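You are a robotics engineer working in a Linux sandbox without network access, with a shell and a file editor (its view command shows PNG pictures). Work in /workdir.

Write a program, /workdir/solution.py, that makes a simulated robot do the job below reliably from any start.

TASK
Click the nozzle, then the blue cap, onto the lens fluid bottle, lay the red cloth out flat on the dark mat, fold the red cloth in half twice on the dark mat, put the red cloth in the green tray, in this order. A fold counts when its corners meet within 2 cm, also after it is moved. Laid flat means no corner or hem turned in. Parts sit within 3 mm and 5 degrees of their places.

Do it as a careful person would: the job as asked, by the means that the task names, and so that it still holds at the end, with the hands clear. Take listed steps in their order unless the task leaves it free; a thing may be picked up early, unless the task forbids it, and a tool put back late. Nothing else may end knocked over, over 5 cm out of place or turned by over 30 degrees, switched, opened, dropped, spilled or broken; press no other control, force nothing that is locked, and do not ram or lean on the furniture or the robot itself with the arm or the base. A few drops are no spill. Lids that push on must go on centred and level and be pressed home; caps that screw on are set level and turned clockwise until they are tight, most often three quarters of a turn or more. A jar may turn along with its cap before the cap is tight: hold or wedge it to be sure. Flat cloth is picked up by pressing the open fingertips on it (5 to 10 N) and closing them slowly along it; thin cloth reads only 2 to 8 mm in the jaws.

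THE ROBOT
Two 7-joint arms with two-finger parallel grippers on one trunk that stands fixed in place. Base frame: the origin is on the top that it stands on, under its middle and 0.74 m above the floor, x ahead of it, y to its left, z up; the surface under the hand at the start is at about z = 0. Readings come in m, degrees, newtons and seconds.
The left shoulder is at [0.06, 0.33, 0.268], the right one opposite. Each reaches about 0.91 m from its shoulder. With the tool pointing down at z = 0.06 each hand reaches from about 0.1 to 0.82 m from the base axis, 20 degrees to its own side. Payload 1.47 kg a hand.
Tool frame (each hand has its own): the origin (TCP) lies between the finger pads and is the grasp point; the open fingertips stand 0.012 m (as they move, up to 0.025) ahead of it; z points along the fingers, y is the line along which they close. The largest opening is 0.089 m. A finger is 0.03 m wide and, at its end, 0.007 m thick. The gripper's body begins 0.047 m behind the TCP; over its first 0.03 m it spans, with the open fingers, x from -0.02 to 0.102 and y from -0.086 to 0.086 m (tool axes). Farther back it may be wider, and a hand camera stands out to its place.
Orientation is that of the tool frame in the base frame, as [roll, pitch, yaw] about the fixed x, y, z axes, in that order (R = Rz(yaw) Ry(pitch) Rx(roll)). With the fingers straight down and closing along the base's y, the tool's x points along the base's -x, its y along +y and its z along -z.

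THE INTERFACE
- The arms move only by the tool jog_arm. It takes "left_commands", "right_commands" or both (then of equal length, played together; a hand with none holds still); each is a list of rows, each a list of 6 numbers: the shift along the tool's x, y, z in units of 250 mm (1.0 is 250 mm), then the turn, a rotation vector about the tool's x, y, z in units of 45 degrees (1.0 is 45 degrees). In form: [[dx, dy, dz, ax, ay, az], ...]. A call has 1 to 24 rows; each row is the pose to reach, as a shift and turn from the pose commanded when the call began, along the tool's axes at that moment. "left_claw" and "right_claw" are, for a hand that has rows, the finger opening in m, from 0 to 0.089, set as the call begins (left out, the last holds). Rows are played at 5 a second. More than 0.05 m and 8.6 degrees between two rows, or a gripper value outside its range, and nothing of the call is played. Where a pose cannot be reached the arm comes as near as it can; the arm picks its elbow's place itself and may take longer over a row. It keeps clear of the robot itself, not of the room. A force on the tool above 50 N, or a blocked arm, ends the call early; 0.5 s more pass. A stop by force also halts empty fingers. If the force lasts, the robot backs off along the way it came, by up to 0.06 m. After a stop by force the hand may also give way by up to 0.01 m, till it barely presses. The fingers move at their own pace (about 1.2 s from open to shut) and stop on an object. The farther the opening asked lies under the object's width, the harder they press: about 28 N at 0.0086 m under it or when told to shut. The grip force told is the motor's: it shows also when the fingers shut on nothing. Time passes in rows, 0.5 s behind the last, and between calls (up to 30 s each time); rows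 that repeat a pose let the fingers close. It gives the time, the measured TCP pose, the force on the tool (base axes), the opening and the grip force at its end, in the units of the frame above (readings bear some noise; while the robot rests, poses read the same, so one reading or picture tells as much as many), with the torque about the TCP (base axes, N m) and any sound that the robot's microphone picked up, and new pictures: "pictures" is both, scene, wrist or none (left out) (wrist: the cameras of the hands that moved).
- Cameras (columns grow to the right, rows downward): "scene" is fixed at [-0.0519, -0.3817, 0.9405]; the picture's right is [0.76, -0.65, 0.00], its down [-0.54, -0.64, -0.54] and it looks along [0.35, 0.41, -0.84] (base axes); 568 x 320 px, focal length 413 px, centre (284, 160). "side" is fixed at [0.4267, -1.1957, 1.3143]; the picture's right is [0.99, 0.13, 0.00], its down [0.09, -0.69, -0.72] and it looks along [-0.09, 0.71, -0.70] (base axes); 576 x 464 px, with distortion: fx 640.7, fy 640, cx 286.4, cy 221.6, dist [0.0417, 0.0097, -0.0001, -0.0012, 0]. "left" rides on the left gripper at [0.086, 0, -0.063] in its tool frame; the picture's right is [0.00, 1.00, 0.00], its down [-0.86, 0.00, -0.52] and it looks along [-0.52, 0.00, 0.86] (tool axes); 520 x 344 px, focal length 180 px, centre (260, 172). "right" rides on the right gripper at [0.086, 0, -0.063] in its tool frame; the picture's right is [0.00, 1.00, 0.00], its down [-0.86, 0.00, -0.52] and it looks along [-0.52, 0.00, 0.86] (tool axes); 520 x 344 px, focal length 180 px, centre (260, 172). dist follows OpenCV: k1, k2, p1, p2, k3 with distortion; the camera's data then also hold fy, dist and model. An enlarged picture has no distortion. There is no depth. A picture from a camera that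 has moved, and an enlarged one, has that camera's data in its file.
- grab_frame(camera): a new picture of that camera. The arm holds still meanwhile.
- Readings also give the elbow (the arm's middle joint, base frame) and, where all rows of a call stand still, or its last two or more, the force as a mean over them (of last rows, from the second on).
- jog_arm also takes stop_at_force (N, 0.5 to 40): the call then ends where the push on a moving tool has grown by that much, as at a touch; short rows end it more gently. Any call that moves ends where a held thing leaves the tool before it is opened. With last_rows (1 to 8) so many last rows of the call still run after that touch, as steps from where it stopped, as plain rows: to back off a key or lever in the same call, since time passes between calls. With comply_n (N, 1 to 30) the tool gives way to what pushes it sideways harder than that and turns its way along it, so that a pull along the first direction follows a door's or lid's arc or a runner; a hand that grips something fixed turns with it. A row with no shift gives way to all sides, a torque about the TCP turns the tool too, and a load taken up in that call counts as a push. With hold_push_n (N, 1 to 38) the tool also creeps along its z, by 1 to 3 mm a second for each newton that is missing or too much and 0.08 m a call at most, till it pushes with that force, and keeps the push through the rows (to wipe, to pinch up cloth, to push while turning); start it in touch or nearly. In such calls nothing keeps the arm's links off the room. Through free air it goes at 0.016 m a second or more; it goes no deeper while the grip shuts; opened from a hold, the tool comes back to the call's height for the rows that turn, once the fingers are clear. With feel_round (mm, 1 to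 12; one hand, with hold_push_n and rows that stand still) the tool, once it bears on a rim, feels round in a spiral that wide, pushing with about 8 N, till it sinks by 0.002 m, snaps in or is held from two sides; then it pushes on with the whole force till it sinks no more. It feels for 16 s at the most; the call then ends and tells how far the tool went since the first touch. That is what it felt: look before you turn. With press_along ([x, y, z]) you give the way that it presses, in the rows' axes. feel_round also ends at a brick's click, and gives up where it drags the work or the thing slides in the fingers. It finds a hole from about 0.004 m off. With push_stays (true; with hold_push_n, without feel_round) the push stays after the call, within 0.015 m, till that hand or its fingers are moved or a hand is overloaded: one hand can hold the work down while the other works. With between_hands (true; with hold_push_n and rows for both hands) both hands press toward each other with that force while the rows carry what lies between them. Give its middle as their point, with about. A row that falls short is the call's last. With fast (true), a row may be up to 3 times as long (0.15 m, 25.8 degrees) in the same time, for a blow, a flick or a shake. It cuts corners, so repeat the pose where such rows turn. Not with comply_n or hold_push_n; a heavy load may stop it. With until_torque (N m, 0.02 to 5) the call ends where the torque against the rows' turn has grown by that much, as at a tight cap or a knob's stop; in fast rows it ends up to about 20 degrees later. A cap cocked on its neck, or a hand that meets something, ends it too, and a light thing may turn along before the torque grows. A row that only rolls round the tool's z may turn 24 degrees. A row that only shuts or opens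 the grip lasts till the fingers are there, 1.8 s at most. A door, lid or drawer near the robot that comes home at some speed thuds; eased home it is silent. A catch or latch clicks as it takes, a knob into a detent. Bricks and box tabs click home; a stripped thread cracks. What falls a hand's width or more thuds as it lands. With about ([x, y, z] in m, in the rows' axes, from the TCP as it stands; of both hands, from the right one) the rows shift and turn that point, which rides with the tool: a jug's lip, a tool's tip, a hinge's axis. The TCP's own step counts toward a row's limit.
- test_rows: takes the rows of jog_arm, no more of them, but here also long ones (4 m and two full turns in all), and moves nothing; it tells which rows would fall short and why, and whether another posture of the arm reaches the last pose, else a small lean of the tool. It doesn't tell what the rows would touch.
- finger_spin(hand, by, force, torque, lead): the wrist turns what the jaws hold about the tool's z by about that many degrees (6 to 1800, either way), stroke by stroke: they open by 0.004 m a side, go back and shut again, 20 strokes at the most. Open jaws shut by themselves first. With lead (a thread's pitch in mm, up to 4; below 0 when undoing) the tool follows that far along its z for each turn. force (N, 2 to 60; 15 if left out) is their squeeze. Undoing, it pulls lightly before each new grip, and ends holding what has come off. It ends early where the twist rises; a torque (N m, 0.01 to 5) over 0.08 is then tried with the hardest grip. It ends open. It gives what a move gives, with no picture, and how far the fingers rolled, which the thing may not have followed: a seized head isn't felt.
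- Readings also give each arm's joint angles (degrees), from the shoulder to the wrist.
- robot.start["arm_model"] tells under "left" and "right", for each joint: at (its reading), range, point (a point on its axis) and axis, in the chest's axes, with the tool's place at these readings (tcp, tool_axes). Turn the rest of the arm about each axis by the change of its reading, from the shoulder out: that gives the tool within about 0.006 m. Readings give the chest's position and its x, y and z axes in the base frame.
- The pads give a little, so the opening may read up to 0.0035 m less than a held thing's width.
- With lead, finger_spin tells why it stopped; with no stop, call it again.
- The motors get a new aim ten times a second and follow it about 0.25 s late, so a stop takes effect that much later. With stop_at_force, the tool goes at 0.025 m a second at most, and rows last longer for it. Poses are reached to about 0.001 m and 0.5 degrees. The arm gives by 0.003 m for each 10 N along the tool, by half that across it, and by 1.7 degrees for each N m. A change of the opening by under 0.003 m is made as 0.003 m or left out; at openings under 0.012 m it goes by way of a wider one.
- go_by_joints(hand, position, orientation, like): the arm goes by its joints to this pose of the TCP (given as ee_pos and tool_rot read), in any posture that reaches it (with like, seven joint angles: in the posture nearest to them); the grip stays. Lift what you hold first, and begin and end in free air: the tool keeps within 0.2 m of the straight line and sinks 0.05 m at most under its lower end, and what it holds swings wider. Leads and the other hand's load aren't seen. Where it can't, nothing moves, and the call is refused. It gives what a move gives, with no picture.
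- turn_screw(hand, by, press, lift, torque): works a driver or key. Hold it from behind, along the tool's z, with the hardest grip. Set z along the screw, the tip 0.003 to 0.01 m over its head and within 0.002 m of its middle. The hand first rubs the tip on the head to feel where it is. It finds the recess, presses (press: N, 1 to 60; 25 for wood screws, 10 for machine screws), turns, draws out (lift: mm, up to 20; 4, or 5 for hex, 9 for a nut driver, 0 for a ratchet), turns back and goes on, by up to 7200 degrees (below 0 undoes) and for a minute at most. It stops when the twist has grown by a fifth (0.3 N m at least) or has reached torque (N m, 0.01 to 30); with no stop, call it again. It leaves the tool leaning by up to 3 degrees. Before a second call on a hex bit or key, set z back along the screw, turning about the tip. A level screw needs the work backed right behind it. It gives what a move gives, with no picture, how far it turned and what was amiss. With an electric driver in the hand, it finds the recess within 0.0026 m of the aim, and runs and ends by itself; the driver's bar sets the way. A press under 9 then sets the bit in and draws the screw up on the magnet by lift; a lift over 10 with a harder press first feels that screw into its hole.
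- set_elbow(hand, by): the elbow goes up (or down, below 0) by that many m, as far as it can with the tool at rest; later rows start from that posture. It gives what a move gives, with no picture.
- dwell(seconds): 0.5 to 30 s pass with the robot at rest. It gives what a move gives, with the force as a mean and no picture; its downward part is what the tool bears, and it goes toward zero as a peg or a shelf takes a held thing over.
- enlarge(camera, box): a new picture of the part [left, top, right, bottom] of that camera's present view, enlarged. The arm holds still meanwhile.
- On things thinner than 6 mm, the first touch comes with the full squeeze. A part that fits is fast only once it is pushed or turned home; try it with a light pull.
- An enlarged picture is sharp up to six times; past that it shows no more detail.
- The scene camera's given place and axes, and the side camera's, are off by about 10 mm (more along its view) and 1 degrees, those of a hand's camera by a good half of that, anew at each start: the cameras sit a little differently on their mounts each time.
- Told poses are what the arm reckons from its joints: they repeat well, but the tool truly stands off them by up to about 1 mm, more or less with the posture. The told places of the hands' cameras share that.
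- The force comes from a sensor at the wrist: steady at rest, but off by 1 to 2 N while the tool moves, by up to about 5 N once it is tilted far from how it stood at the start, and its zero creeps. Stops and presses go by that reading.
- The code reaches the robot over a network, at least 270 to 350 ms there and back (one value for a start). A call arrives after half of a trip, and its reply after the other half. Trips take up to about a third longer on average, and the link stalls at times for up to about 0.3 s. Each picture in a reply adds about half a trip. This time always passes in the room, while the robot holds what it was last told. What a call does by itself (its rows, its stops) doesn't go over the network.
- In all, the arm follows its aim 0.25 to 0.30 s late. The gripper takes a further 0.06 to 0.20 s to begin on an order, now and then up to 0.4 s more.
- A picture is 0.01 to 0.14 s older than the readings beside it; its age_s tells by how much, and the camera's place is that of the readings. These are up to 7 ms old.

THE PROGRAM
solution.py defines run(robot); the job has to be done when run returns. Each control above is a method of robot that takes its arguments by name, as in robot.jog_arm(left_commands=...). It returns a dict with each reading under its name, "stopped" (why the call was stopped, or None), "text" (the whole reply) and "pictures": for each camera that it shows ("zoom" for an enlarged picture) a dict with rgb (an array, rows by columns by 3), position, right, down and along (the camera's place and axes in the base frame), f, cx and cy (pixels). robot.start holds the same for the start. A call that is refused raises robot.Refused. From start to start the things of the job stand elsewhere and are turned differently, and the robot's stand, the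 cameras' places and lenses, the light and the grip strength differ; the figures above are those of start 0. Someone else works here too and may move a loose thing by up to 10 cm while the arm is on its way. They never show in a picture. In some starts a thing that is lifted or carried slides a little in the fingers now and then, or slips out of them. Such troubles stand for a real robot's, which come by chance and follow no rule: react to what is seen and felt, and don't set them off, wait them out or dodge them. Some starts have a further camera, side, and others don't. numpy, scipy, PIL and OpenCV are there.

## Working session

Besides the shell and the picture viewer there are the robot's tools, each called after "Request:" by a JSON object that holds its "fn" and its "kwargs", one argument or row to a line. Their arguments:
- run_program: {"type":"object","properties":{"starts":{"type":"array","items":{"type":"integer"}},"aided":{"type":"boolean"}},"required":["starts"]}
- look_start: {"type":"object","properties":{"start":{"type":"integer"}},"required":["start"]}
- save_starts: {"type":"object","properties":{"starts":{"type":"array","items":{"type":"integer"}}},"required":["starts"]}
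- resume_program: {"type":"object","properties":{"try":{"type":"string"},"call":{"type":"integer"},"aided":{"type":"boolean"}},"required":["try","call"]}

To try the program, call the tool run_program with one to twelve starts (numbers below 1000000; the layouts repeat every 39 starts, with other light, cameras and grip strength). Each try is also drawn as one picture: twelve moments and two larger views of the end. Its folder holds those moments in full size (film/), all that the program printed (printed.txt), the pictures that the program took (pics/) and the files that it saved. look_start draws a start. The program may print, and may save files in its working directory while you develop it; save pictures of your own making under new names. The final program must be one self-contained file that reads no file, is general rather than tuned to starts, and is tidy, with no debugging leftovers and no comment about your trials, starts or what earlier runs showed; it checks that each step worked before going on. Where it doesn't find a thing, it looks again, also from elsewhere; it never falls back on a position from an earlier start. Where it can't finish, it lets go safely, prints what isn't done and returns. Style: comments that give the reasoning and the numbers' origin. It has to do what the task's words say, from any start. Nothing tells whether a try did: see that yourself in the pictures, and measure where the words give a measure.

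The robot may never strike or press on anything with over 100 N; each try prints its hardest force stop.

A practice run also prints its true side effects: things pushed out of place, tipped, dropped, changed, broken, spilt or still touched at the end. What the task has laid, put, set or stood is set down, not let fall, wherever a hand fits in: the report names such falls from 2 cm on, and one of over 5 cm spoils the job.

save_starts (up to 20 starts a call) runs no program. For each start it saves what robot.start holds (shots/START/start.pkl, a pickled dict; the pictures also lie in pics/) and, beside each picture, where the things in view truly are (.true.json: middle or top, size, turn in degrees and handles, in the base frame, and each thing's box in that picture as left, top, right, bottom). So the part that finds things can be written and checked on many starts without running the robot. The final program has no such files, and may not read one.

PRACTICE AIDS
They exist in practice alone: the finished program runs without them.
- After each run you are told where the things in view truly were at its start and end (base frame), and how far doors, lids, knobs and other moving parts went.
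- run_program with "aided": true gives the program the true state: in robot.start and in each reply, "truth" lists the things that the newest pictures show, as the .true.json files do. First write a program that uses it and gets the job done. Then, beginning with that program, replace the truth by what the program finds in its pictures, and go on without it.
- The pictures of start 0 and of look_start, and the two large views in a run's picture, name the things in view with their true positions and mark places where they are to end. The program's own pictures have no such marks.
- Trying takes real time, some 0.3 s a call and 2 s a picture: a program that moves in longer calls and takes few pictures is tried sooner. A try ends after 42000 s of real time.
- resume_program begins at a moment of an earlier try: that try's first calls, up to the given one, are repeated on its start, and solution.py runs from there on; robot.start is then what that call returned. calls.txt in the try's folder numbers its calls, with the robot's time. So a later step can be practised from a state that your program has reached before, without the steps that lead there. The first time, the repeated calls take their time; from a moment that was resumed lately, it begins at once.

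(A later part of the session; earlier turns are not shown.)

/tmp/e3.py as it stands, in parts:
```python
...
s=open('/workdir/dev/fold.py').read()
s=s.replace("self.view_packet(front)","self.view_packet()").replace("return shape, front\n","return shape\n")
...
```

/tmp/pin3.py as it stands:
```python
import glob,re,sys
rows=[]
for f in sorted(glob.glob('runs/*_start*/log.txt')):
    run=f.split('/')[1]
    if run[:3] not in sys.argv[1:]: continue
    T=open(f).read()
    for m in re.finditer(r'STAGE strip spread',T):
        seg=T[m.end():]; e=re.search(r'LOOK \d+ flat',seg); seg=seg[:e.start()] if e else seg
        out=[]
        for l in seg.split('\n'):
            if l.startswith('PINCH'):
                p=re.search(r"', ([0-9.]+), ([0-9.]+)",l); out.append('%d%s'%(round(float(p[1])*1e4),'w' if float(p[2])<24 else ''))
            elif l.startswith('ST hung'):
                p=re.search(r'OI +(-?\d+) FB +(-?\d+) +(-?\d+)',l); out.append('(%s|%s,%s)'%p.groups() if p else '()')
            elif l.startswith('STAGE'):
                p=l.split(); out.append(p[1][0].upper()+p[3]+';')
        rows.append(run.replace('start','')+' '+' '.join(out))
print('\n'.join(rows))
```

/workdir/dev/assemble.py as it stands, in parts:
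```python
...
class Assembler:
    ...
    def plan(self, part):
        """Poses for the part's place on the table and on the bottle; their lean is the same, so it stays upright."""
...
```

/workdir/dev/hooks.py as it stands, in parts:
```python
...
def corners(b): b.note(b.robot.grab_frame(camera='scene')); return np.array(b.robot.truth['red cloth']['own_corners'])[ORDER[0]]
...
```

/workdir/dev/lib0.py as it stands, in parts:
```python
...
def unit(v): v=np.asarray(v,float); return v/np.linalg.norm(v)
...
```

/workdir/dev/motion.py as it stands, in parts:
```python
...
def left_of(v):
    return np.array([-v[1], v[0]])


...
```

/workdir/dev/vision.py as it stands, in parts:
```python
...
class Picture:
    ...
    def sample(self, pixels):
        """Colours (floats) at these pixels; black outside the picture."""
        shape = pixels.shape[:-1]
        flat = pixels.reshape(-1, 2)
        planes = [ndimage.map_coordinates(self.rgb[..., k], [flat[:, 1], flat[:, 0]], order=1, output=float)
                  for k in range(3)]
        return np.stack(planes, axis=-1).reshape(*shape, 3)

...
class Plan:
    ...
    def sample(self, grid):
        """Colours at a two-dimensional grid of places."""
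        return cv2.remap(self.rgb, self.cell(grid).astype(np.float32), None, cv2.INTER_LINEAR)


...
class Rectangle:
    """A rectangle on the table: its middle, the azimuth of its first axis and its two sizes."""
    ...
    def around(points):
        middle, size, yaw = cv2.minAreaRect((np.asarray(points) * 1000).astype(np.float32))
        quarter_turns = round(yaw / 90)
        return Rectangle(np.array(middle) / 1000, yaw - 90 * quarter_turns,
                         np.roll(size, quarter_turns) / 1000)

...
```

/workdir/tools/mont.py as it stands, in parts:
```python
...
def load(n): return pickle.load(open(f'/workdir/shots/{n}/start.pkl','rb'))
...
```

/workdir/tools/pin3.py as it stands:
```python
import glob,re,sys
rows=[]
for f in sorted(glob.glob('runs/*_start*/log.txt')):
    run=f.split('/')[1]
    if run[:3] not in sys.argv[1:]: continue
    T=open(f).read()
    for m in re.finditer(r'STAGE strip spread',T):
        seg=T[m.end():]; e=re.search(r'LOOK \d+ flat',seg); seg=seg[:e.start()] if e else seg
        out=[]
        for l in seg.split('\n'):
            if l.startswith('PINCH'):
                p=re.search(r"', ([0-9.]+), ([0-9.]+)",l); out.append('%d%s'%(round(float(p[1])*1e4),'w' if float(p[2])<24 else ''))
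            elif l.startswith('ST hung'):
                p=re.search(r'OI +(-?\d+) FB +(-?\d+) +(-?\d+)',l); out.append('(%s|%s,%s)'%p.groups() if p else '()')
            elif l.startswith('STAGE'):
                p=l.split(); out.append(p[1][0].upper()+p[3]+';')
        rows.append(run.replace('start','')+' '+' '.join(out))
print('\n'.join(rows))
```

```bash
cd /workdir && cat > tools/curl2.py <<'EOF'
import sys,glob,re,numpy as np
R=[]
num=lambda s:[float(x) for x in re.findall(r'-?\d+\.?\d*',s)]
for run in sys.argv[1:]:
  for d in sorted(glob.glob(f'runs/{run}_start*')):
    for l in open(d+'/log.txt'):
        if l.startswith('LOOK'): miss=num(re.search(r'miss (\[.*?\])',l).group(1))
        elif l.startswith('FAULTS'): ang=num(re.search(r'angles (\[.*?\])',l).group(1))
        elif l.startswith('HEIGHTS'):
            h=num(re.search(r'HEIGHTS (\[.*?\])',l).group(1)); t=num(re.search(r'true (\[.*?\])',l).group(1)); at=num(re.search(r'at (\[.*?\])',l).group(1))
            for k in range(4): R.append((t[k],h[k],ang[k],miss[k],at[k],d[5:]))
R.sort(reverse=True)
for r in R:
    if r[0]>=5: print(r)
A=np.array([r[:5] for r in R if r[0]<5]); print(len(A),np.percentile(A[:,1:4],[0,5,50,90,95,100],axis=0).T.round(1))
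EOF
python3 tools/curl2.py 090 091 109; python3 tools/hf.py 090 091 109 | tail -12; sed -n 38,85p dev/clothsee.py
```

```text
(17.0, -3.3, 88.0, -3.0, 143.0, '109_start53')
(13.0, 9.8, 77.0, 2.0, 34.0, '090_start17')
(13.0, 8.9, 94.0, 0.0, -43.0, '109_start64')
(12.0, 7.9, 99.0, 3.0, 137.0, '109_start30')
(11.0, 9.5, 83.0, -4.0, -45.0, '109_start64')
(10.0, 7.1, 101.0, 3.0, 136.0, '109_start113')
(9.0, 7.5, 125.0, 8.0, -132.0, '109_start62')
(9.0, 3.9, 88.0, -1.0, -137.0, '090_start35')
(9.0, 2.4, 104.0, 4.0, -42.0, '109_start113')
(8.0, 7.1, 88.0, -3.0, 138.0, '109_start50')
(7.0, 10.5, 99.0, 1.0, -48.0, '109_start67')
(7.0, 6.7, 101.0, 1.0, -139.0, '091_start34')
(7.0, 5.9, 90.0, -0.0, 135.0, '091_start22')
(6.0, 6.9, 100.0, 5.0, -47.0, '090_start35')
(6.0, 6.1, 84.0, -2.0, -44.0, '090_start21')
(5.0, 5.1, 92.0, 2.0, -135.0, '091_start35')
(5.0, 4.7, 95.0, 2.0, 47.0, '109_start113')
(5.0, 4.0, 99.0, 4.0, -134.0, '091_start31')
126 [[ -4.5  -2.7  -0.4   1.7   2.9   6. ]
 [ 86.   90.   99.  106.  107.8 111. ]
 [ -5.   -1.    3.    6.    6.8   8. ]]
71     c 125 t10 l0.00 hung u [ 7  3 -7 -3] z [-3  4 -1 -1] free way [ 4 -1 -4  0] u [  8   9 -11  -5] z [-1  0  0  2] 21
71   T c -55 t35 l0.00 hung u [ 6  4 -6 -3] z [-3  4 -1 -1] free way [-1  4 -1 -2] u [ 7 -1 -4 -1] z [ 0 -1  1  0] 11
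('-1', '10', '0.0', False) 30 hung OI FB FB ptp | change | way spread [10.   6.5  5.5 19.   1.   2.   1.   2.5 10.5 23. ]
('-1', '10', '0.0', True) 11 hung OI FB FB ptp | change | way spread [10.  7.  0. 16.  3.  2.  0.  5. 11. 28.]
('-1', '35', '0.0', False) 17 hung OI FB FB ptp | change | way spread [ 6.  8.  6. 15.  0.  4.  1.  0.  7. 18.]
('-1', '35', '0.0', True) 16 hung OI FB FB ptp | change | way spread [ 8.   4.5 -0.5 17.5  0.   3.   0.  -0.5  7.  19.5]
('1', '20', '0.0', False) 2 hung OI FB FB ptp | change | way spread [ 5.  15.5  1.  15.5  0.5 -4.   3.  -1.5 52.  53. ]
('1', '20', '0.004', False) 5 hung OI FB FB ptp | change | way spread [ 5.  1.  3. 15. -1. -1.  2. -1.  8. 16.]
('1', '35', '0.0', False) 10 hung OI FB FB ptp | change | way spread [ 6.5  1.5 -0.5 14.5  3.  -4.5  3.   4.5 10.5 19. ]
('1', '35', '0.0', True) 1 hung OI FB FB ptp | change | way spread [  5.  -7. -18.  18.   1. -14.  -7.  10.  22.  34.]
('1', '35', '0.004', False) 17 hung OI FB FB ptp | change | way spread [ 6.  6.  3. 12.  2. -6.  1.  0.  7. 14.]
('1', '5', '0.004', False) 5 hung OI FB FB ptp | change | way spread [ 4.  7.  7.  9.  0.  0.  2.  0.  7. 17.]
        # Cuts across the outline, from 4 mm outside to 10 mm inside.
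        rgb = shape.plan.sample(shape.line[near, None] + np.linspace(-0.004, 0.01, 15)[:, None] * inward[:, None]) + 1
        pale = rgb[..., 1:].mean(axis=-1)
        rim = pale[:, 3:10].max(axis=1) - np.maximum(pale[:, 0], pale[:, -3:].mean(axis=1))
        body = (pale / rgb[..., 0])[:, 7:]
        return np.maximum(rim, 0).mean() / np.median(rgb[:, -4:, 0]) + np.clip(body - np.percentile(body, 20), 0, 1).mean()


class Shape:
    """The cloth as one picture shows it from above."""

    def __init__(self, plan, mask):
        self.plan, self.mask = plan, mask
        self.area = mask.sum() * plan.step ** 2
        self.middle = plan.place(np.argwhere(mask).mean(axis=0)[::-1])
        raw = ndimage.gaussian_filter1d(plan.place(outline(mask)), 1.2, axis=0, mode="wrap")
        if cv2.contourArea(raw.astype(np.float32), oriented=True) < 0:
            raw = raw[::-1]
        raw = np.vstack([raw, raw[:1]])
        run = np.r_[0, np.cumsum(np.linalg.norm(np.diff(raw, axis=0), axis=1))]
        # The outline runs counterclockwise with a point every 2 mm.
        self.line = np.stack([np.interp(np.arange(0, run[-1], 0.002), run, raw[:, k]) for k in (0, 1)], axis=1)
        ahead, behind = np.roll(self.line, -7, axis=0) - self.line, self.line - np.roll(self.line, 7, axis=0)
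        turn = np.degrees(np.arctan2(behind[:, 0] * ahead[:, 1] - behind[:, 1] * ahead[:, 0],
                                     np.sum(behind * ahead, axis=1)))
        peaks = (turn > 35) & (turn == ndimage.maximum_filter1d(turn, 15, mode="wrap"))
        self.tips = [Tip(self, index) for index in np.flatnonzero(peaks)]
        self.whole = not (cv2.dilate(mask.astype(np.uint8), disc(4)) & ~plan.seen).any()
        self.corners = self.fit_corners()
        self.sides = np.linalg.norm(np.roll(self.corners, -1, axis=0) - self.corners, axis=1)
        self.missing = np.array([-self.depth(corner) for corner in self.corners])
        # A dog-ear cuts 10 mm or more off its corner and blunts it to about 128 degrees; wavy hems alone stay under 116.
        self.angles = np.array([self.corner_angle(corner) for corner in self.corners])
        self.ears = (self.angles > 116) & (self.missing > 0.008)
        self.outermost = self.line[np.argmax(self.line @ (self.corners - self.middle).T, axis=0)]
        self.diagonals = np.linalg.norm(self.outermost[:2] - self.outermost[2:], axis=1)
        self.hems = np.linalg.norm(np.roll(self.outermost, -1, axis=0) - self.outermost, axis=1)
        self.box = np.sort(Rectangle.around(self.line).size)
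        # Whether the cloth lies folded: here only if it is, roughly, a strip.
        self.layered = 0.11 < self.box[0] < 0.19 and 0.25 < self.box[1] < 0.33 and self.area > 0.8 * self.box.prod()

    def fit_corners(self):
        """Counterclockwise corners of the four straight lines that follow the outline best."""
        box = Rectangle.around(self.line).corners()
        corners = box
        for _ in range(2):
            along = np.roll(corners, -1, axis=0) - corners
            length = np.maximum(np.linalg.norm(along, axis=1), 1e-6)
```

```bash
cd /workdir && ls -t tools | head -30; grep -l "is_packet\|bare" tools/*.py; cat tools/flow.py | head -30
```

```text
curl2.py
curl.py
hf.py
pin3.py
dry7.py
names.py
dry.py
dry6.py
chain.py
st.sh
pk2.py
pk.py
dry5.py
par.py
dry4.py
dry3.py
f2.py
ed.py
f1b.py
flow.py
trans.py
f1.py
last.sh
tent.py
pz.py
drawn.py
dry2.py
ears.py
nips.py
after.py
tools/dry.py
import sys,glob,re
for d in sorted(glob.glob(f'/workdir/runs/{sys.argv[1]}*'),key=lambda d:(len(d),d)):
    o=[]
    for l in open(d+'/log.txt'):
        w=l.split()
        if not w: continue
        if w[0]=='LOOK': o.append('|%.0f'%(100*(float(w[w.index('open')+1]) or float(w[w.index('area')+1])*.96)))
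        elif w[0]=='PAIR': o.append('p'+w[1][0]+w[2][0]+('o' if w[-1]=='True' else ''))
        elif w[0]=='SWEEP': o.append('x' if float(w[2])<0 else 'sw')
        elif w[0]=='PINCH': o.append('('+' '.join('%.0f'%(float(x)*1e4) for x in re.findall(r"t', ([0-9.]+)",l))+')')
        elif w[0]=='TAUT': o.append('t'+w[1][2:4])
        elif w[0]=='PICK' and w[1] in('first','deep'): o.append(w[2])
        elif w[0]=='PICK' and w[1]=='pre': o.append('P' if w[2]=='1' else 'L')
        elif w[0]=='WAY': o.append('+' if w[1]=='1' else '-')
        elif w[0]=='FETCH': o.append('F')
        elif w[0]=='SLIDE': o.append('sl')
        elif w[0]=='EXC': o.append('EXC')
        elif w[0]=='STAGE': o.append('<'+w[1][0].upper()+(w[3]+'!'*(w[4]=='False') if len(w)>4 else '')+'>')
    print(d.split('start')[1]+':',re.sub(r'(x ){2,}','xx ',' '.join(o)))
```

```bash
cd /workdir && cat tools/pk2.py | head -40
```

```text
import sys,itertools
__name__='x'; exec(open('/workdir/tools/pk.py').read())
F=[];Y=[];N=[]
for name,sh,C,sp,d in P:
    R=Rectangle.around(sh.line); bc=R.corners(); k=int(np.argmin(np.linalg.norm(bc-C[:,:2].mean(0),axis=1))); k2=int(np.argmin(np.linalg.norm(sh.corners-C[:,:2].mean(0),axis=1)))
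    hull=cv2.contourArea(cv2.convexHull((sh.line*1000).astype(np.float32)))
    r=np.log(cv2.GaussianBlur(sh.plan.rgb[...,0],(0,0),2)+5)[ndimage.binary_erosion(sh.mask,iterations=15)]
    F.append([sh.box[0]*1000,sh.box[1]*1000,sh.missing.max()*1000,-sh.depth(bc[k])*1000,max(-sh.depth(c) for c in bc)*1000,np.sqrt(sh.area)*1000,np.sqrt(hull),sh.missing[k2]*1000,np.sqrt(sh.box.prod())*1000-np.sqrt(sh.area)*1000,np.ptp(sh.diagonals)*1000,r.std()*100]);Y.append(sp*1000);N.append(name)
F=np.array(F);Y=np.array(Y); names='b0 b1 miss boxc boxcmax area hull missk fill dd rough'.split(); pickle.dump((F,Y,N),open('/tmp/pk.pkl','wb'))
ok=(Y<35)
print(ok.sum()); res=[]
for n in (1,2,3):
    res=[]
    for c in itertools.combinations(range(len(names)),n):
        A=np.c_[F[ok][:,c],np.ones(ok.sum())]; w=np.linalg.lstsq(A,Y[ok],rcond=None)[0]; res.append((np.std(A@w-Y[ok]).round(2),[names[i] for i in c],w.round(2)))
    for r in sorted(res,key=lambda r:r[0])[:4]: print(*r)
for i in np.argsort(Y):
    if Y[i]>16.5: print(N[i],round(Y[i]),F[i].round(1).tolist())
print('rough good',np.percentile(F[Y<20,-1],[50,90,100]))
```

```bash
cd /workdir && cat tools/pk.py; cat > tools/pk3.py <<'EOF'
import sys,itertools
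__name__='x'; exec(open('/workdir/tools/pk.py').read())
R=[]
for name,sh,C,sp,d in P:
    bare=-min(map(sh.depth,Rectangle.around(sh.line).corners()))
    need=max(0.1455-sh.box[0],sh.box[1]-0.158,bare-0.0075)
    R.append((d['tag'],need*1000,sp*1000,name))
for tag in ('packet','tray'):
    print(tag)
    for lo,hi in ((-99,-2),(-2,0),(0,1.3),(1.3,2.6),(2.6,4),(4,5.2),(5.2,7),(7,10),(10,20)):
        v=sorted(round(r[2]) for r in R if r[0]==tag and lo<=r[1]<hi); print(lo,hi,*v)
EOF
timeout 500 python3 tools/pk3.py 080 081 082 090 091 109
```

```text
import sys
runs=sys.argv[1].split(','); sel=sys.argv[2].split(',') if len(sys.argv)>2 else None; sys.argv=['x']
exec(open('/workdir/tools/dry.py').read().split("if __name__")[0])
P=[]
for f in sorted(sum((glob.glob('/workdir/runs/%s*/data.pkl'%r) for r in runs),[])):
    st=int(f.split('start')[1].split('/')[0]); b=Dry(st)
    for d in pickle.load(open(f,'rb')):
        if d['tag']!='packet': continue
        name='%s.%d.%d'%(f[14:17],st,d['n'])
        if sel and not any(name.endswith(s) or ('.'+s+'.') in name for s in sel): continue
        sh=find_cloth(Picture(d['pic'],d['mount']),b.room.mat,d['mid'],0.16); C=np.array(d['truth']['own_corners'])
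        P.append((name,sh,C,max(dist(a,c) for a in C for c in C),d))
if __name__=='__main__':
    ims=[]
    for name,sh,C,sp,d in P[:24]:
        c=C[:,:2].mean(0)*0.75+sh.middle*0.25; pl=g['Plan'](Picture(d['pic'],d['mount']),c-0.065,c+0.065,0.0004,0.004)
        r=pl.rgb[...,0]; m=np.median(r[r>np.percentile(r,60)]); im=np.clip((r-m)*4+150,0,255).astype(np.uint8); im=np.ascontiguousarray(np.dstack([im]*3)[::-1])
        for q in C: x,y=pl.cell(q[:2]).astype(int); cv2.circle(im,(x,len(im)-1-y),2,(0,255,255),-1)
        cv2.putText(im,'%s %.0f'%(name,sp*1000),(5,20),0,0.6,(0,255,0),2); ims.append(cv2.resize(im,(320,320)))
    ims+=[ims[0]*0]*(-len(ims)%6); cv2.imwrite('/workdir/views/s.png',np.vstack([np.hstack(ims[i:i+6]) for i in range(0,len(ims),6)]))
packet
-99 -2
-2 0
0 1.3
1.3 2.6
2.6 4
4 5.2
5.2 7
7 10
10 20
tray
-99 -2
-2 0
0 1.3
1.3 2.6
2.6 4
4 5.2
5.2 7
7 10
10 20
```

```bash
cd /workdir && sed -i "s/R.append((d\['tag'\],/R.append(('tray' if np.min(C[:,2])>0.0032 and sh.middle[1]<0.0 else 'packet',/" tools/pk3.py && timeout 550 python3 tools/pk3.py 080,081,082,090,091,109
```

```text
packet
-99 -2 8 8 8 9 11 11 12 14 17 17 18 37
-2 0 8 9 9 10 11 11 11 13 13 13 13 13 14 15 16 16 16 18 20 22 27 31 36 50 75
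0 1.3 11 12 12 13 13 14 14 15 15 15 16 16 17 17 18 19 19 21 22 23 24 43
1.3 2.6 13 14 14 15 16 16 16 16 17 18 18 18 19 20 21 22 23 28 31 32 37 43 74
2.6 4 15 16 17 17 17 18 18 18 19 19 19 20 20 21 22 22 23 23 26 32 40 41 51 55
4 5.2 16 17 18 19 20 20 20 20 22 22 23 24 24 24 26 33
5.2 7 16 17 18 18 19 21 21 21 22 22 23 23 23 24 24 24 31 31 32 45
7 10 20 23 24 26 27 29 30 32 34 34 35 37 73
10 20 20 24 25 26 29 29 30 33 37 37 40 40 42 50 69 71 85
tray
-99 -2 8 8 8 10 10 11 11 11 11 13 16 19
-2 0 9 9 9 9 10 10 10 11 11 11 11 12 13 13 13 13 14 17 17 20 30 59
0 1.3 11 15 16 19 20 20 20
1.3 2.6 9 9 13 14 16 17 17 17 18 19
2.6 4 7 8 11 15 17 20 20 20 22
4 5.2 7 20 20 20 22 23 23 24 66
5.2 7 7 7 20 25
7 10 20
10 20 29 29 29 29 77
```

```bash
cd /workdir && cat > tools/pk4.py <<'EOF'
import sys,itertools
__name__='x'; exec(open('/workdir/tools/pk.py').read())
R=[]
for name,sh,C,sp,d in P:
    bare=-min(map(sh.depth,Rectangle.around(sh.line).corners()))
    need=max(0.1455-sh.box[0],sh.box[1]-0.158,bare-0.0075)
    k=int(np.argmin(np.linalg.norm(sh.corners-C[:,:2].mean(0),axis=1))); c=sh.corners[k]; e=unit(sh.corners[(k+1)%4]-c); u=left_of(e)
    gx,gy=np.meshgrid(np.arange(-0.02,0.17,0.001),np.arange(-0.02,0.17,0.001))
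    rgb=sh.plan.sample(c+gx[...,None]*e+gy[...,None]*u)
    R.append(dict(name=name,need=need*1000,sp=sp*1000,rgb=rgb.astype(np.float32),C=np.c_[(C[:,:2]-c)@e,(C[:,:2]-c)@u,C[:,2]]*1000,tray=bool(np.min(C[:,2])>0.0032 and sh.middle[1]<0.0)))
pickle.dump(R,open('/tmp/pk4.pkl','wb'))
EOF
timeout 550 python3 tools/pk4.py 080,081,082,090,091,109; cat > tools/pk5.py <<'EOF'
import pickle,numpy as np,cv2,sys
R=pickle.load(open('/tmp/pk4.pkl','rb'))
bad=[r for r in R if r['need']<5.2 and r['sp']>=24]; good=[r for r in R if r['sp']<17][::7]
ims=[]
for r in bad[:28]+good[:12]:
    x=r['rgb'][...,0]; m=np.median(x[40:150,40:150]); im=np.clip((x/m-1)*500+140,0,255).astype(np.uint8); im=np.ascontiguousarray(np.dstack([im]*3))
    for q in r['C']: cv2.circle(im,(int(q[0]+20),int(q[1]+20)),2,(0,255,255),-1)
    cv2.putText(im,'%s %.0f'%(r['name'],r['sp']),(5,185),0,0.5,(0,255,0),1); ims.append(im)
ims+=[ims[0]*0]*(-len(ims)%8); cv2.imwrite('/workdir/views/s.png',np.vstack([np.hstack(ims[i:i+8]) for i in range(0,len(ims),8)]))
EOF
python3 tools/pk5.py
```

```text
(no output)
```

View /workdir/views/s.png

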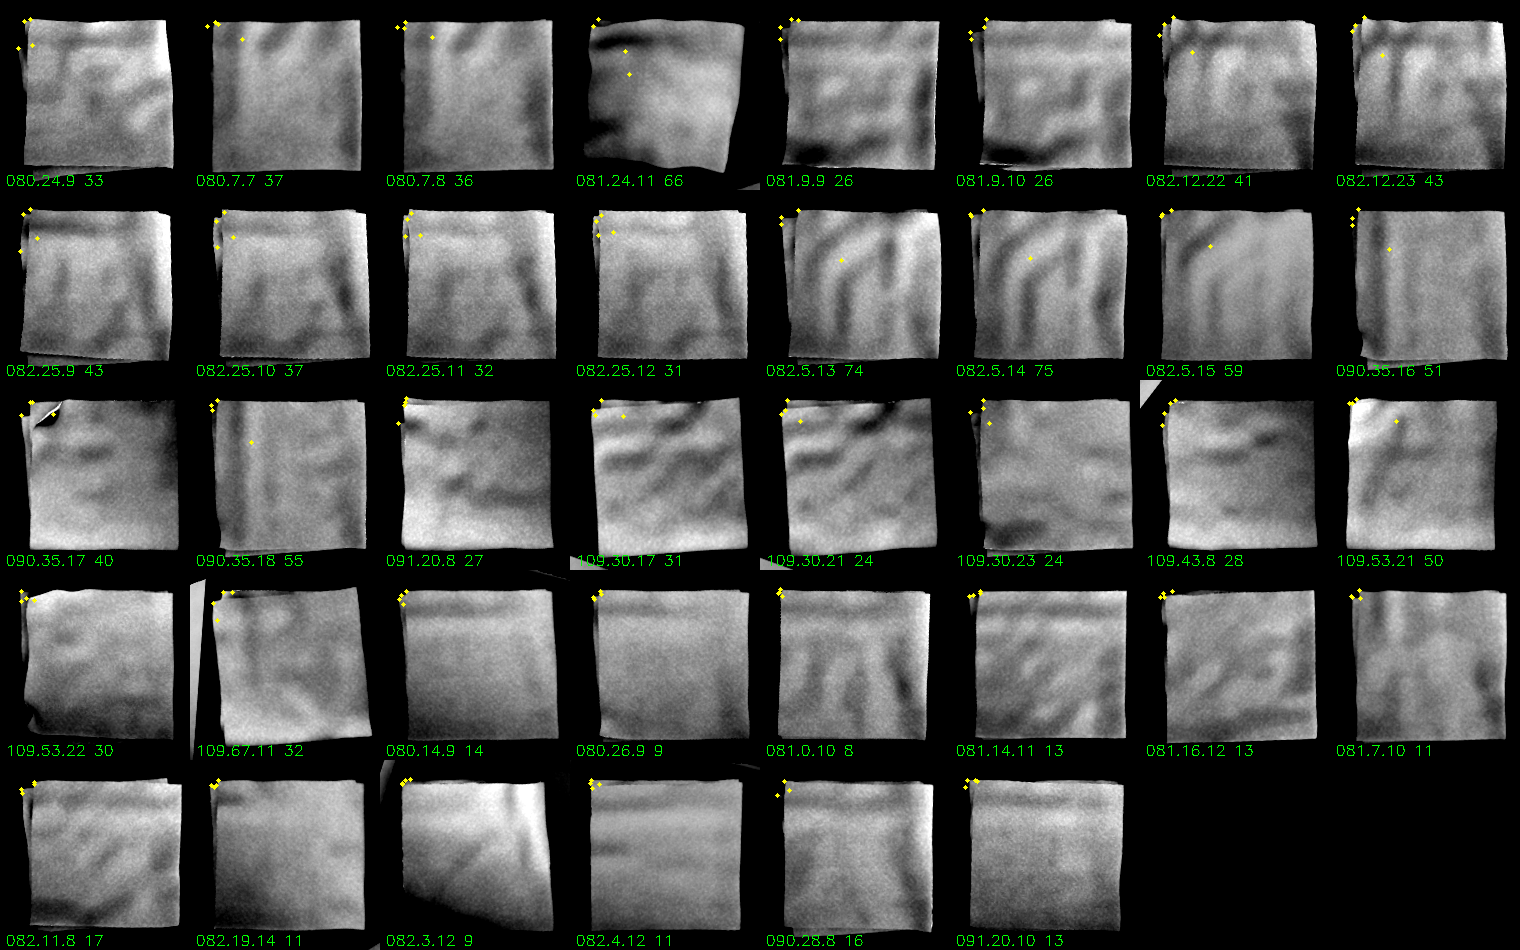

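```bash
cd /workdir && cat > tools/fb.py <<'EOF'
import sys,glob,re
for run in sys.argv[1:]:
  for d in sorted(glob.glob(f'runs/{run}_start*')):
    o=[]
    for l in open(d+'/log.txt'):
        if l.startswith('OFF before 2'): o.append('||')
        elif l.startswith('PACKET'): f=re.search(r'face=(-?\d).*floor=([0-9.]+)',l); k='T' if float(f.group(2)) else ('+' if f.group(1)=='1' else '-')
        elif l.startswith('ST '):
            m=re.search(r'OI\s+(-?\d+) FB\s+(-?\d+)\s+(-?\d+).*spread\s+(\d+)',l); v=[int(x) for x in m.groups()]
            if l.split()[1]=='hung': o.append('%d,%d,%d'%tuple(v[:3]))
            else: o[-1]+='%s>%d,%d,%d=%d'%(k.replace('-','R'),*v)
    print(d[5:].replace('_start','.'),' '.join(o)[:230])
EOF
python3 tools/fb.py 090 091 109
```

```text
090.17 || 6,-3,-7R>7,-5,-8=14 5,-1,-1+>5,-2,4=9 3,7,0T>3,-5,-3=8
090.20 
090.21 || 12,12,8R>8,15,9=21 3,4,8T>6,1,9=10
090.27 || 8,-6,-12R>9,-6,-12=19 3,-6,-1+>7,-11,-3=18 5,1,-2T>5,-1,-2=11
090.28 || 8,19,14R>4,20,15=23 5,6,13+>6,4,16=16 5,11,8R>9,30,17=34 3,7,14+>5,6,18=18 5,9,8T>4,6,11=15
090.29 || 13,5,5R>15,8,0=20 8,6,6+>11,5,11=20 9,8,6R>15,23,2=30 10,13,16+>13,9,16=26 7,11,7R>9,9,1=17 6,11,0T>8,2,2=11
090.30 || 36,-22,36R>36,-15,42=65
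090.31 
090.32 || 3,4,4R>3,5,0=8 0,4,2T>4,-3,2=10
090.33 ||
090.34 || 13,-11,-2R>12,-7,-3=18 14,-8,0+>17,-20,0=31 19,-17,-11R>18,-11,-11=29 14,-15,-7+>17,-25,-3=32 16,-9,-12R>15,-12,-9=26 15,-13,-9+>18,-25,-6=35
090.35 || 8,12,-1R>8,15,-1=22 6,15,2+>7,11,5=51 4,25,-2R>3,26,-2=40 4,16,0+>4,12,3=55 3,24,0T>2,18,2=20
091.12 
091.20 || 14,5,0R>13,16,4=27 8,4,6R>5,8,7=17 8,0,3T>9,-1,6=13
091.22 || || || 31,-19,7R>45,-21,4=61
091.3 || 8,11,-1R>9,19,0=20 6,8,6R>5,16,8=18 6,5,4R>5,14,8=16 4,7,0T>4,13,5=20
091.30 
091.31 || 11,17,7R>5,15,8=17 6,12,12R>4,17,14=19 6,10,11T>9,-1,12=17
091.33 || 14,4,8R>8,7,8=16 8,6,11R>6,8,8=14 11,6,7T>11,3,8=17
091.34 || 9,-9,-9R>10,-9,-15=23 11,-10,-5R>9,-7,-7=18 13,-8,-1T>9,-7,1=14
091.35 || 27,-26,-37R>28,-21,-40=59 || 51,18,6R>51,20,0=63
091.36 || 2,-15,-17R>4,-7,-16=25 1,-18,-14R>2,-17,-15=24 2,3,6R>2,6,6=11 3,3,7T>3,3,9=10
091.37 || 5,-9,-13R>5,-6,-13=17 1,8,9R>1,12,7=13 7,13,11T>5,8,14=17
091.38 || 2,5,8R>1,11,11=15 0,10,14R>1,19,19=21 4,10,15R>4,11,16=18 2,9,11R>2,14,16=17 2,13,11T>0,12,13=16
109.104 || 8,13,8R>5,19,9=22 3,10,11R>4,19,14=21 3,6,10R>4,14,12=18 2,6,3T>4,-2,2=8
109.113 || 15,10,9R>21,8,-2=32 64,3,8R>74,3,7=79 || 9,-3,-7R>18,-1,-2=23 11,-15,-5R>15,-6,-6=24 12,-10,1R>15,-6,-2=22 10,-9,3R>14,-6,1=22 11,-7,4T>9,-6,5=16
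109.30 || 11,1,-1R>16,1,-7=31 12,8,5R>13,8,2=23 11,11,6R>12,12,4=24 10,10,7R>12,11,4=24 12,9,6R>9,5,3=24 10,10,8T>10,6,10=25 10,12,5T>13,6,3=24
109.43 || 9,10,13R>8,20,17=28 5,13,9R>5,15,13=20 4,14,11T>6,10,13=18
109.50 || 8,30,23R>12,34,25=50 7,23,13R>8,23,15=42 5,20,12R>6,26,15=40 3,22,11R>3,26,13=37 4,20,10R>3,26,13=37 3,25,19R>1,31,18=37
109.53 || 12,7,0R>5,0,4=13 5,3,3R>-11,-25,7=50 -3,-8,4T>5,5,6=30
109.57 || 11,7,4R>8,15,6=22 10,7,13R>7,7,2=16 4,3,6T>3,5,7=9
109.58 || 8,-8,-4R>11,-6,-7=19 10,-6,1R>11,-3,-3=14 9,-1,3R>11,0,1=14 9,-4,3T>12,-11,2=19
109.62 || 5,-7,-18+>6,-21,-25=34 4,4,-5+>3,-2,-8=14 4,4,-1T>4,-4,-5=11
109.64 || 44,3,20R>57,18,-7=69 || 12,-5,-12R>23,-19,-12=40 12,-12,-10R>16,-15,-7=29 14,-9,0R>13,-9,1=23 11,-16,-1R>11,-12,0=23 11,-2,3R>11,-4,6=20 9,-10,3T>11,-6,9=19
109.67 || 10,0,0R>22,10,-7=32 16,-3,-6R>18,-1,-8=24 18,-6,-5R>19,-4,-4=24 17,-4,0R>19,-2,-1=21 13,0,2R>16,1,-1=19 20,-8,-3T>22,-11,-3=29 47,-72,-13T>57,-28,-3=92
109.71 || 8,18,11R>11,29,7=31 5,14,11R>3,22,13=22 6,8,12R>5,19,14=22 4,10,10R>3,20,14=21 2,10,9T>6,3,7=11
```

```bash
cd /workdir && cat tools/dry6.py; cat dev/space.py; sed -n 1,25p tools/dry.py
```

```text
import sys
exec(open('/workdir/tools/dry.py').read().split("if __name__")[0])
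def show(p,grip): return 'm%s c%d f%d t%d l%.2f y%d r%s'%(p.middle.round(2),p.course,p.face,p.tilt,p.lead,[*grip.values()][0].yaw,out[-1].split()[2])
for st in range(39):
    b=Dry(st); fo=Folder(b); out.clear(); t0=time.time(); row=[]
    if len(sys.argv)>1: b.parking['right']=Pose(eval(sys.argv[1]),0.30,0)
    ridge,end=fo.strip_places()[0]
    try:
        grip,p=fo.plan_packet([{'left':astride('left',end,ridge-90)}],fo.next_places()); xy=p.middle+heading(p.course)*0.088; row.append(show(p,grip)+' %.0fs'%(time.time()-t0))
        for h,pl in (('left',fo.places_on_mat()),('right',fo.places_in_tray())):
            grip,q=fo.plan_packet([{h:b.room.off_wall(h,astride(h,xy,azimuth(p.front)+t))} for t in (90,-90)],pl); row.append(show(q,grip).split(']')[1])
    except Setback: row.append('NO')
    print(st,' | '.join(row),'%.0fs'%(time.time()-t0),flush=True)


def body(hand, pose):
    """Balls (x, y, z, radius) that cover the arm at this pose, with its elbow up.

    The hand's sizes are those told for the gripper and its camera; upper arm (0.298 m) and forearm
    (0.351 m) come from the arm model.
    """
    R, shoulder = pose.R, SHOULDER[hand]
    own = np.array([[0, 0, 0.005, 0.025], [0, 0.055, -0.055, 0.032], [0, -0.055, -0.055, 0.032],
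                    [0.075, 0.025, -0.075, 0.035], [0.075, -0.025, -0.075, 0.035],
                    [0, 0, -0.09, 0.05], [0, 0, -0.14, 0.05], [0, 0, -0.19, 0.05], [0, 0, -0.25, 0.055]])
    flange = pose.p - 0.247 * R[:, 2] - shoulder
    wrist = flange - 0.076 * unit(flange - R[:, 2] * (flange @ R[:, 2]))
    span = np.linalg.norm(wrist)
    along = (0.298 ** 2 - 0.351 ** 2 + span ** 2) / (2 * span)
    up = unit(np.array([0, 0, span ** 2]) - wrist * wrist[2])
    elbow = wrist / span * along + up * np.sqrt(max(0.298 ** 2 - along ** 2, 0))
    links = np.vstack([np.linspace(wrist, elbow, 7), np.linspace(elbow, 0 * elbow, 6)[1:]]) + shoulder
    # The links are 0.12 m thick, and the robot keeps 0.04 m more away from its shoulders.
    radii = np.r_[np.full(6, 0.06), np.linspace(0.06, 0.10, 6)]
    return np.vstack([np.c_[pose.p + own[:, :3] @ R.T, own[:, 3]], np.c_[links, radii]])


def gap(balls, others):
    between = np.linalg.norm(balls[:, None, :3] - others[None, :, :3], axis=2)
    return float((between - balls[:, None, 3] - others[None, :, 3]).min())


def post(xy, height, radius):
    return np.array([[xy[0], xy[1], z, radius] for z in np.arange(0, height + 0.001, radius)])


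class Room:
    """What is known of the table: the mat, the tray and the places of the small things."""

    def __init__(self):
        self.mat = self.tray = None
        self.things = {}
        self.ridge = 0.0022     # what a ridge of one layer of cloth reads in the jaws, until the first fold tells

    def rim(self):
        """Balls that cover the tray's rim."""
        corners = self.tray.corners()
        points = np.linspace(corners, np.roll(corners, 1, axis=0), 12).reshape(-1, 2)
        return np.c_[points, np.full((len(points), 2), TRAY_HEIGHT / 2)]

    def before_wall(self, balls):
        """A wall stands 10 cm behind the mat, and further right a window sill juts out to 6 cm."""
        free = np.where(balls[:, 1] - balls[:, 3] < self.mat.middle[1] - 0.1, 0.055, 0.085)
        return float((self.mat.middle[0] + self.mat.size[0] / 2 + free - balls[:, 0] - balls[:, 3]).min())

    def off_wall(self, hand, pose):
        """The pose, leant back about the fingertips as far as the arm's reach and the wall ask for."""
        for lean in range(0, 36, 3):
            leant = within_reach(hand, pose.but(lean=pose.lean + (lean, 0)))
            leant = leant.but(xy=pose.xy - FINGERTIP * (leant.R - pose.R)[:2, 2])
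            if self.before_wall(body(hand, leant)) > 0.003:
                break
        return leant

    def arm_room(self, hand, pose):
        """How far, in m, an arm at this pose is from the ends of its joints, the wall and the robot's posts."""
        own = body(hand, pose)
        return min(0.645 - stretch(hand, pose), stretch(hand, pose) - 0.138,
                   (168 - abs(pose.yaw - arm_azimuth(hand, pose.xy))) / 1000, self.before_wall(own),
                   gap(own[:9], np.vstack([post((0, 0), 0.3, 0.035), post(SHOULDER[hand], 0.27, 0.065)])))

    def margin(self, poses):
        """The least room, in m, that hands at work on the cloth have at these poses; below 0 they can't be there."""
        balls = {hand: body(hand, pose) for hand, pose in poses.items()}
        room = [gap(*balls.values())] if len(balls) == 2 else []
        for hand, pose in poses.items():
            room += [self.arm_room(hand, pose), arm_radius(hand, pose.xy) - 0.15,
                     gap(balls[hand], post(self.things["bottle"], 0.08, 0.026)) - 0.01]
            if pose.z < 0.055:
                room += [abs(self.tray.outside(pose.xy)) - 0.025, gap(balls[hand][1:9], self.rim())]
        return min(room)
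import sys,json,glob,time,os,pickle,collections
os.chdir('/tmp'); g={}; exec(open('/workdir/solution.py').read(),g); globals().update(g)
out=[]; g['LOG']=lambda *a:out.append(' '.join(map(str,a)))
for n in ('mark','offsets','sort_corners','keep','peek','lag'): g[n]=lambda *a,**k:None
g['V'].now['bare']=(0.04,0.013,0.004)
class Dry(Bench):
    def __init__(s,start):
        T={}
        for f in glob.glob(f'/workdir/shots/{start%39}/pics/*.true.json'):
            for t in json.load(open(f))['things']: T[t['name']]=t
        r=s.room=Room(); r.mat=Rectangle(T['dark mat']['top'][:2],0,(0.45,0.5)); r.tray=Rectangle(T['green tray']['centre'][:2],T['green tray']['yaw'],(0.222,0.222)); r.things=dict(bottle=np.array(T['lens fluid bottle']['centre'][:2]),cloth=0)
        s.parking={'left':Pose((0.26,max(0.48,r.mat.middle[1]+0.36)),0.28,10),'right':Pose((0.33,-0.38),0.30,0)}; s.aim=dict(s.parking); s.worst=1; s.reading=collections.defaultdict(float)
    def play(s,paths,claw=None,**o):
        for i in range(0,len(next(iter(paths.values()))),2):
            m=s.room.margin({**s.aim,**{h:p[i] for h,p in paths.items()}})
            if m<s.worst: s.worst=m; s.at={h:(p[i].p.round(2),round(p[i].yaw)) for h,p in paths.items()}
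        for h,p in paths.items(): s.aim[h]=p[-1]
        return True
    def go(s,h,p): s.aim[h]=p; return True
    def can_go(s,g): return True
    def touch(s,h,p,t=0): s.aim[h]=p
    def opening(s,h): return 0.003
if __name__=='__main__':
  for f in sorted(glob.glob('/workdir/runs/%s*/data.pkl'%sys.argv[1])):
    st=int(f.split('start')[1].split('/')[0]); row=[]
```

```bash
cd /workdir && for r in 081 082 090 091 109; do python3 tools/pin3.py $r | cut -c1-60 | tr '\n' ';'; echo; done
```

```text
081_0 40w (10|16,7) P12; 29 (4|14,0) P8; 32 (1|8,-3) P8; 32 ;081_1 41w (13|-5,-8) P22; 29 (13|-5,-8) P18; 29 (18|-2,-5) 2;081_10 34w (9|-1,-5) P15; 30 (8|6,-2) P11; 30 (6|11,-3) 23 (;081_14 29 (10|6,-3) P15; 32 (7|5,-6) P13; 32 (7|4,-7) P14; 2;081_16 28 (6|-7,-4) P16; 31 (4|-1,-4) P11; 28 (6|-4,-6) P12;;081_24 28 (9|6,-5) P17; 28 (-2|16,3) P13; 31 (0|9,-1) P9; 28;081_26 41w (11|-11,-12) P27; 29 (9|-1,-8) P20; 29 (7|-2,-10);081_7 29 (12|6,4) P16; 31 (10|13,-2) P15; 31 (7|12,1) P12; 3;081_8 32w (11|4,0) P15; 28 (10|4,-1) P11; 28 (10|11,-2) P11;;081_9 32w (13|-6,0) P26; 27 (15|5,4) P26; 27 (13|-2,-2) P19;;
082_11 19 35w (22|-6,-8) P33; 29 (15|1,3) P24; 29 (12|5,4) P;082_12 16 23 36w (15|14,8) P45; 29 (9|18,10) P41; 29 (7|18,8;082_13 36w (5|3,1) P13; 32 (5|3,0) T8;;082_19 36w (6|15,13) P21; 29 (4|10,3) P13; 32 (1|16,1) P15; ;082_2 15 25 36w (14|1,-12) P73; 29 (14|32,-8) P69; 25 (33|56;082_22 24 40w (11|15,19) P24; 29 (6|9,6) P16; 29 (8|3,3) T13;082_23 22 29 (2|6,-9) P23; 32 (0|21,5) P18; 29 (1|21,2) T13;;082_25 40w (10|21,20) P43; 40w (8|29,18) P37; 32 (4|21,16) P;082_3 15 27 (7|-9,3) P19; 30 (5|-8,2) P22; 42w (4|-6,-2) P16;082_4 29w (8|-8,-2) P16; 29 (-0|-6,-3) T11;;082_5 39w (16|11,4) P74; 32 (8|12,1) P75; 32 (10|12,2) T59;;082_6 24 48w (9|17,-1) P17; 44w (10|23,-3) P16; 48w (8|19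,-5;
090_17 40w (6|-3,-7) P14; 26 (5|-1,-1) P9; 26 (3|7,0) T8;;090_21 28w (12|12,8) P21; 28 (3|4,8) T10;;090_27 40w (8|-6,-12) P19; 27 (3|-6,-1) P18; 40w (5|1,-2) T1;090_28 36w (8|19,14) P23; 26 (5|6,13) P16; 33 (5|11,8) P34; ;090_29 37w (13|5,5) P20; 28 (8|6,6) P20; 32 (9|8,6) P30; 39w;090_30 20 20 20 27 (36|-22,36) P65;;090_32 20 27 (3|4,4) P8; 31 (0|4,2) T10;;090_33 20 20 20 97w A6;;090_34 29 (13|-11,-2) P18; 29 (14|-8,0) P31; 45w (19|-17,-11;090_35 ;090_35 28 (8|12,-1) P22; 28 (6|15,2) P51; 28 (4|25,-2) P40; ;
091_20 31w (14|5,-0) P27; 29 (8|4,6) P17; 29 (8|-0,3) T13;;091_22 15 20 20 24 A11; 24 24 24 24w A17; 24 29w (31|-19,7) ;091_3 34w (8|11,-1) P20; 46w (6|8,6) P18; 27 (6|5,4) P16; 27;091_31 36w (11|17,7) P17; 27 (6|12,12) P19; 27 (6|10,11) T17;091_33 33w (14|4,8) P16; 29 (8|6,11) P14; 29 (11|6,7) T17;;091_34 38w (9|-9,-9) P23; 29 (11|-10,-5) P18; 29 (13|-8,-1) ;091_35 24 28 (27|-26,-37) P59;;091_35 16 16 24 28 (51|18,6) P63;;091_36 20 29 (2|-15,-17) P25; 29 (1|-18,-14) P24; 29 (2|3,6);091_37 23 36w (5|-9,-13) P17; 29 (1|8,9) P13; 40w (7|13,11) ;091_38 20 32w (2|5,8) P15; 40w (0|10,14) P21; 40w (4|10,15) ;
109_104 31w (8|13,8) P22; 43w (3|10,11) P21; 27 (3|6,10) P18;109_113 20 (15|10,9) P32; 15 (64|3,8) P79;;109_113 29w (9|-3,-7) P23; 48w (11|-15,-5) P24; 33 (12|-10,1;109_30 31w (11|1,-1) P31; 27 (12|8,5) P23; 27 (11|11,6) P24;;109_43 44w (9|10,13) P28; 27 (5|13,9) P20; 27 (4|14,11) T18;;109_50 14 65 29 (8|30,23) P50; 47w (7|23,13) P42; 29 (5|20,1;109_53 23 (12|7,0) P13; 29 (5|3,3) P50; 29 (-3|-8,4) T30;;109_57 25 (11|7,4) P22; 29 (10|7,13) P16; 47w (4|3,6) T9;;109_58 37w (8|-8,-4) P19; 39w (10|-6,1) P14; 28 (9|-1,3) P14;109_62 44w (5|-7,-18) P34; 30 (4|4,-5) P14; 30 (4|4,-1) T11;;109_64 15 20 (44|3,20) P69;;109_64 35w (12|-5,-12) P40; 45w (12|-12,-10) P29; 27 (14|-9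,;109_67 23 (10|-0,0) P32; 50w (16|-3,-6) P24; 43w (18|-6,-5) ;109_71 39w (8|18,11) P31; 28 (5|14,11) P22; 28 (6|8,12) P22;;
```

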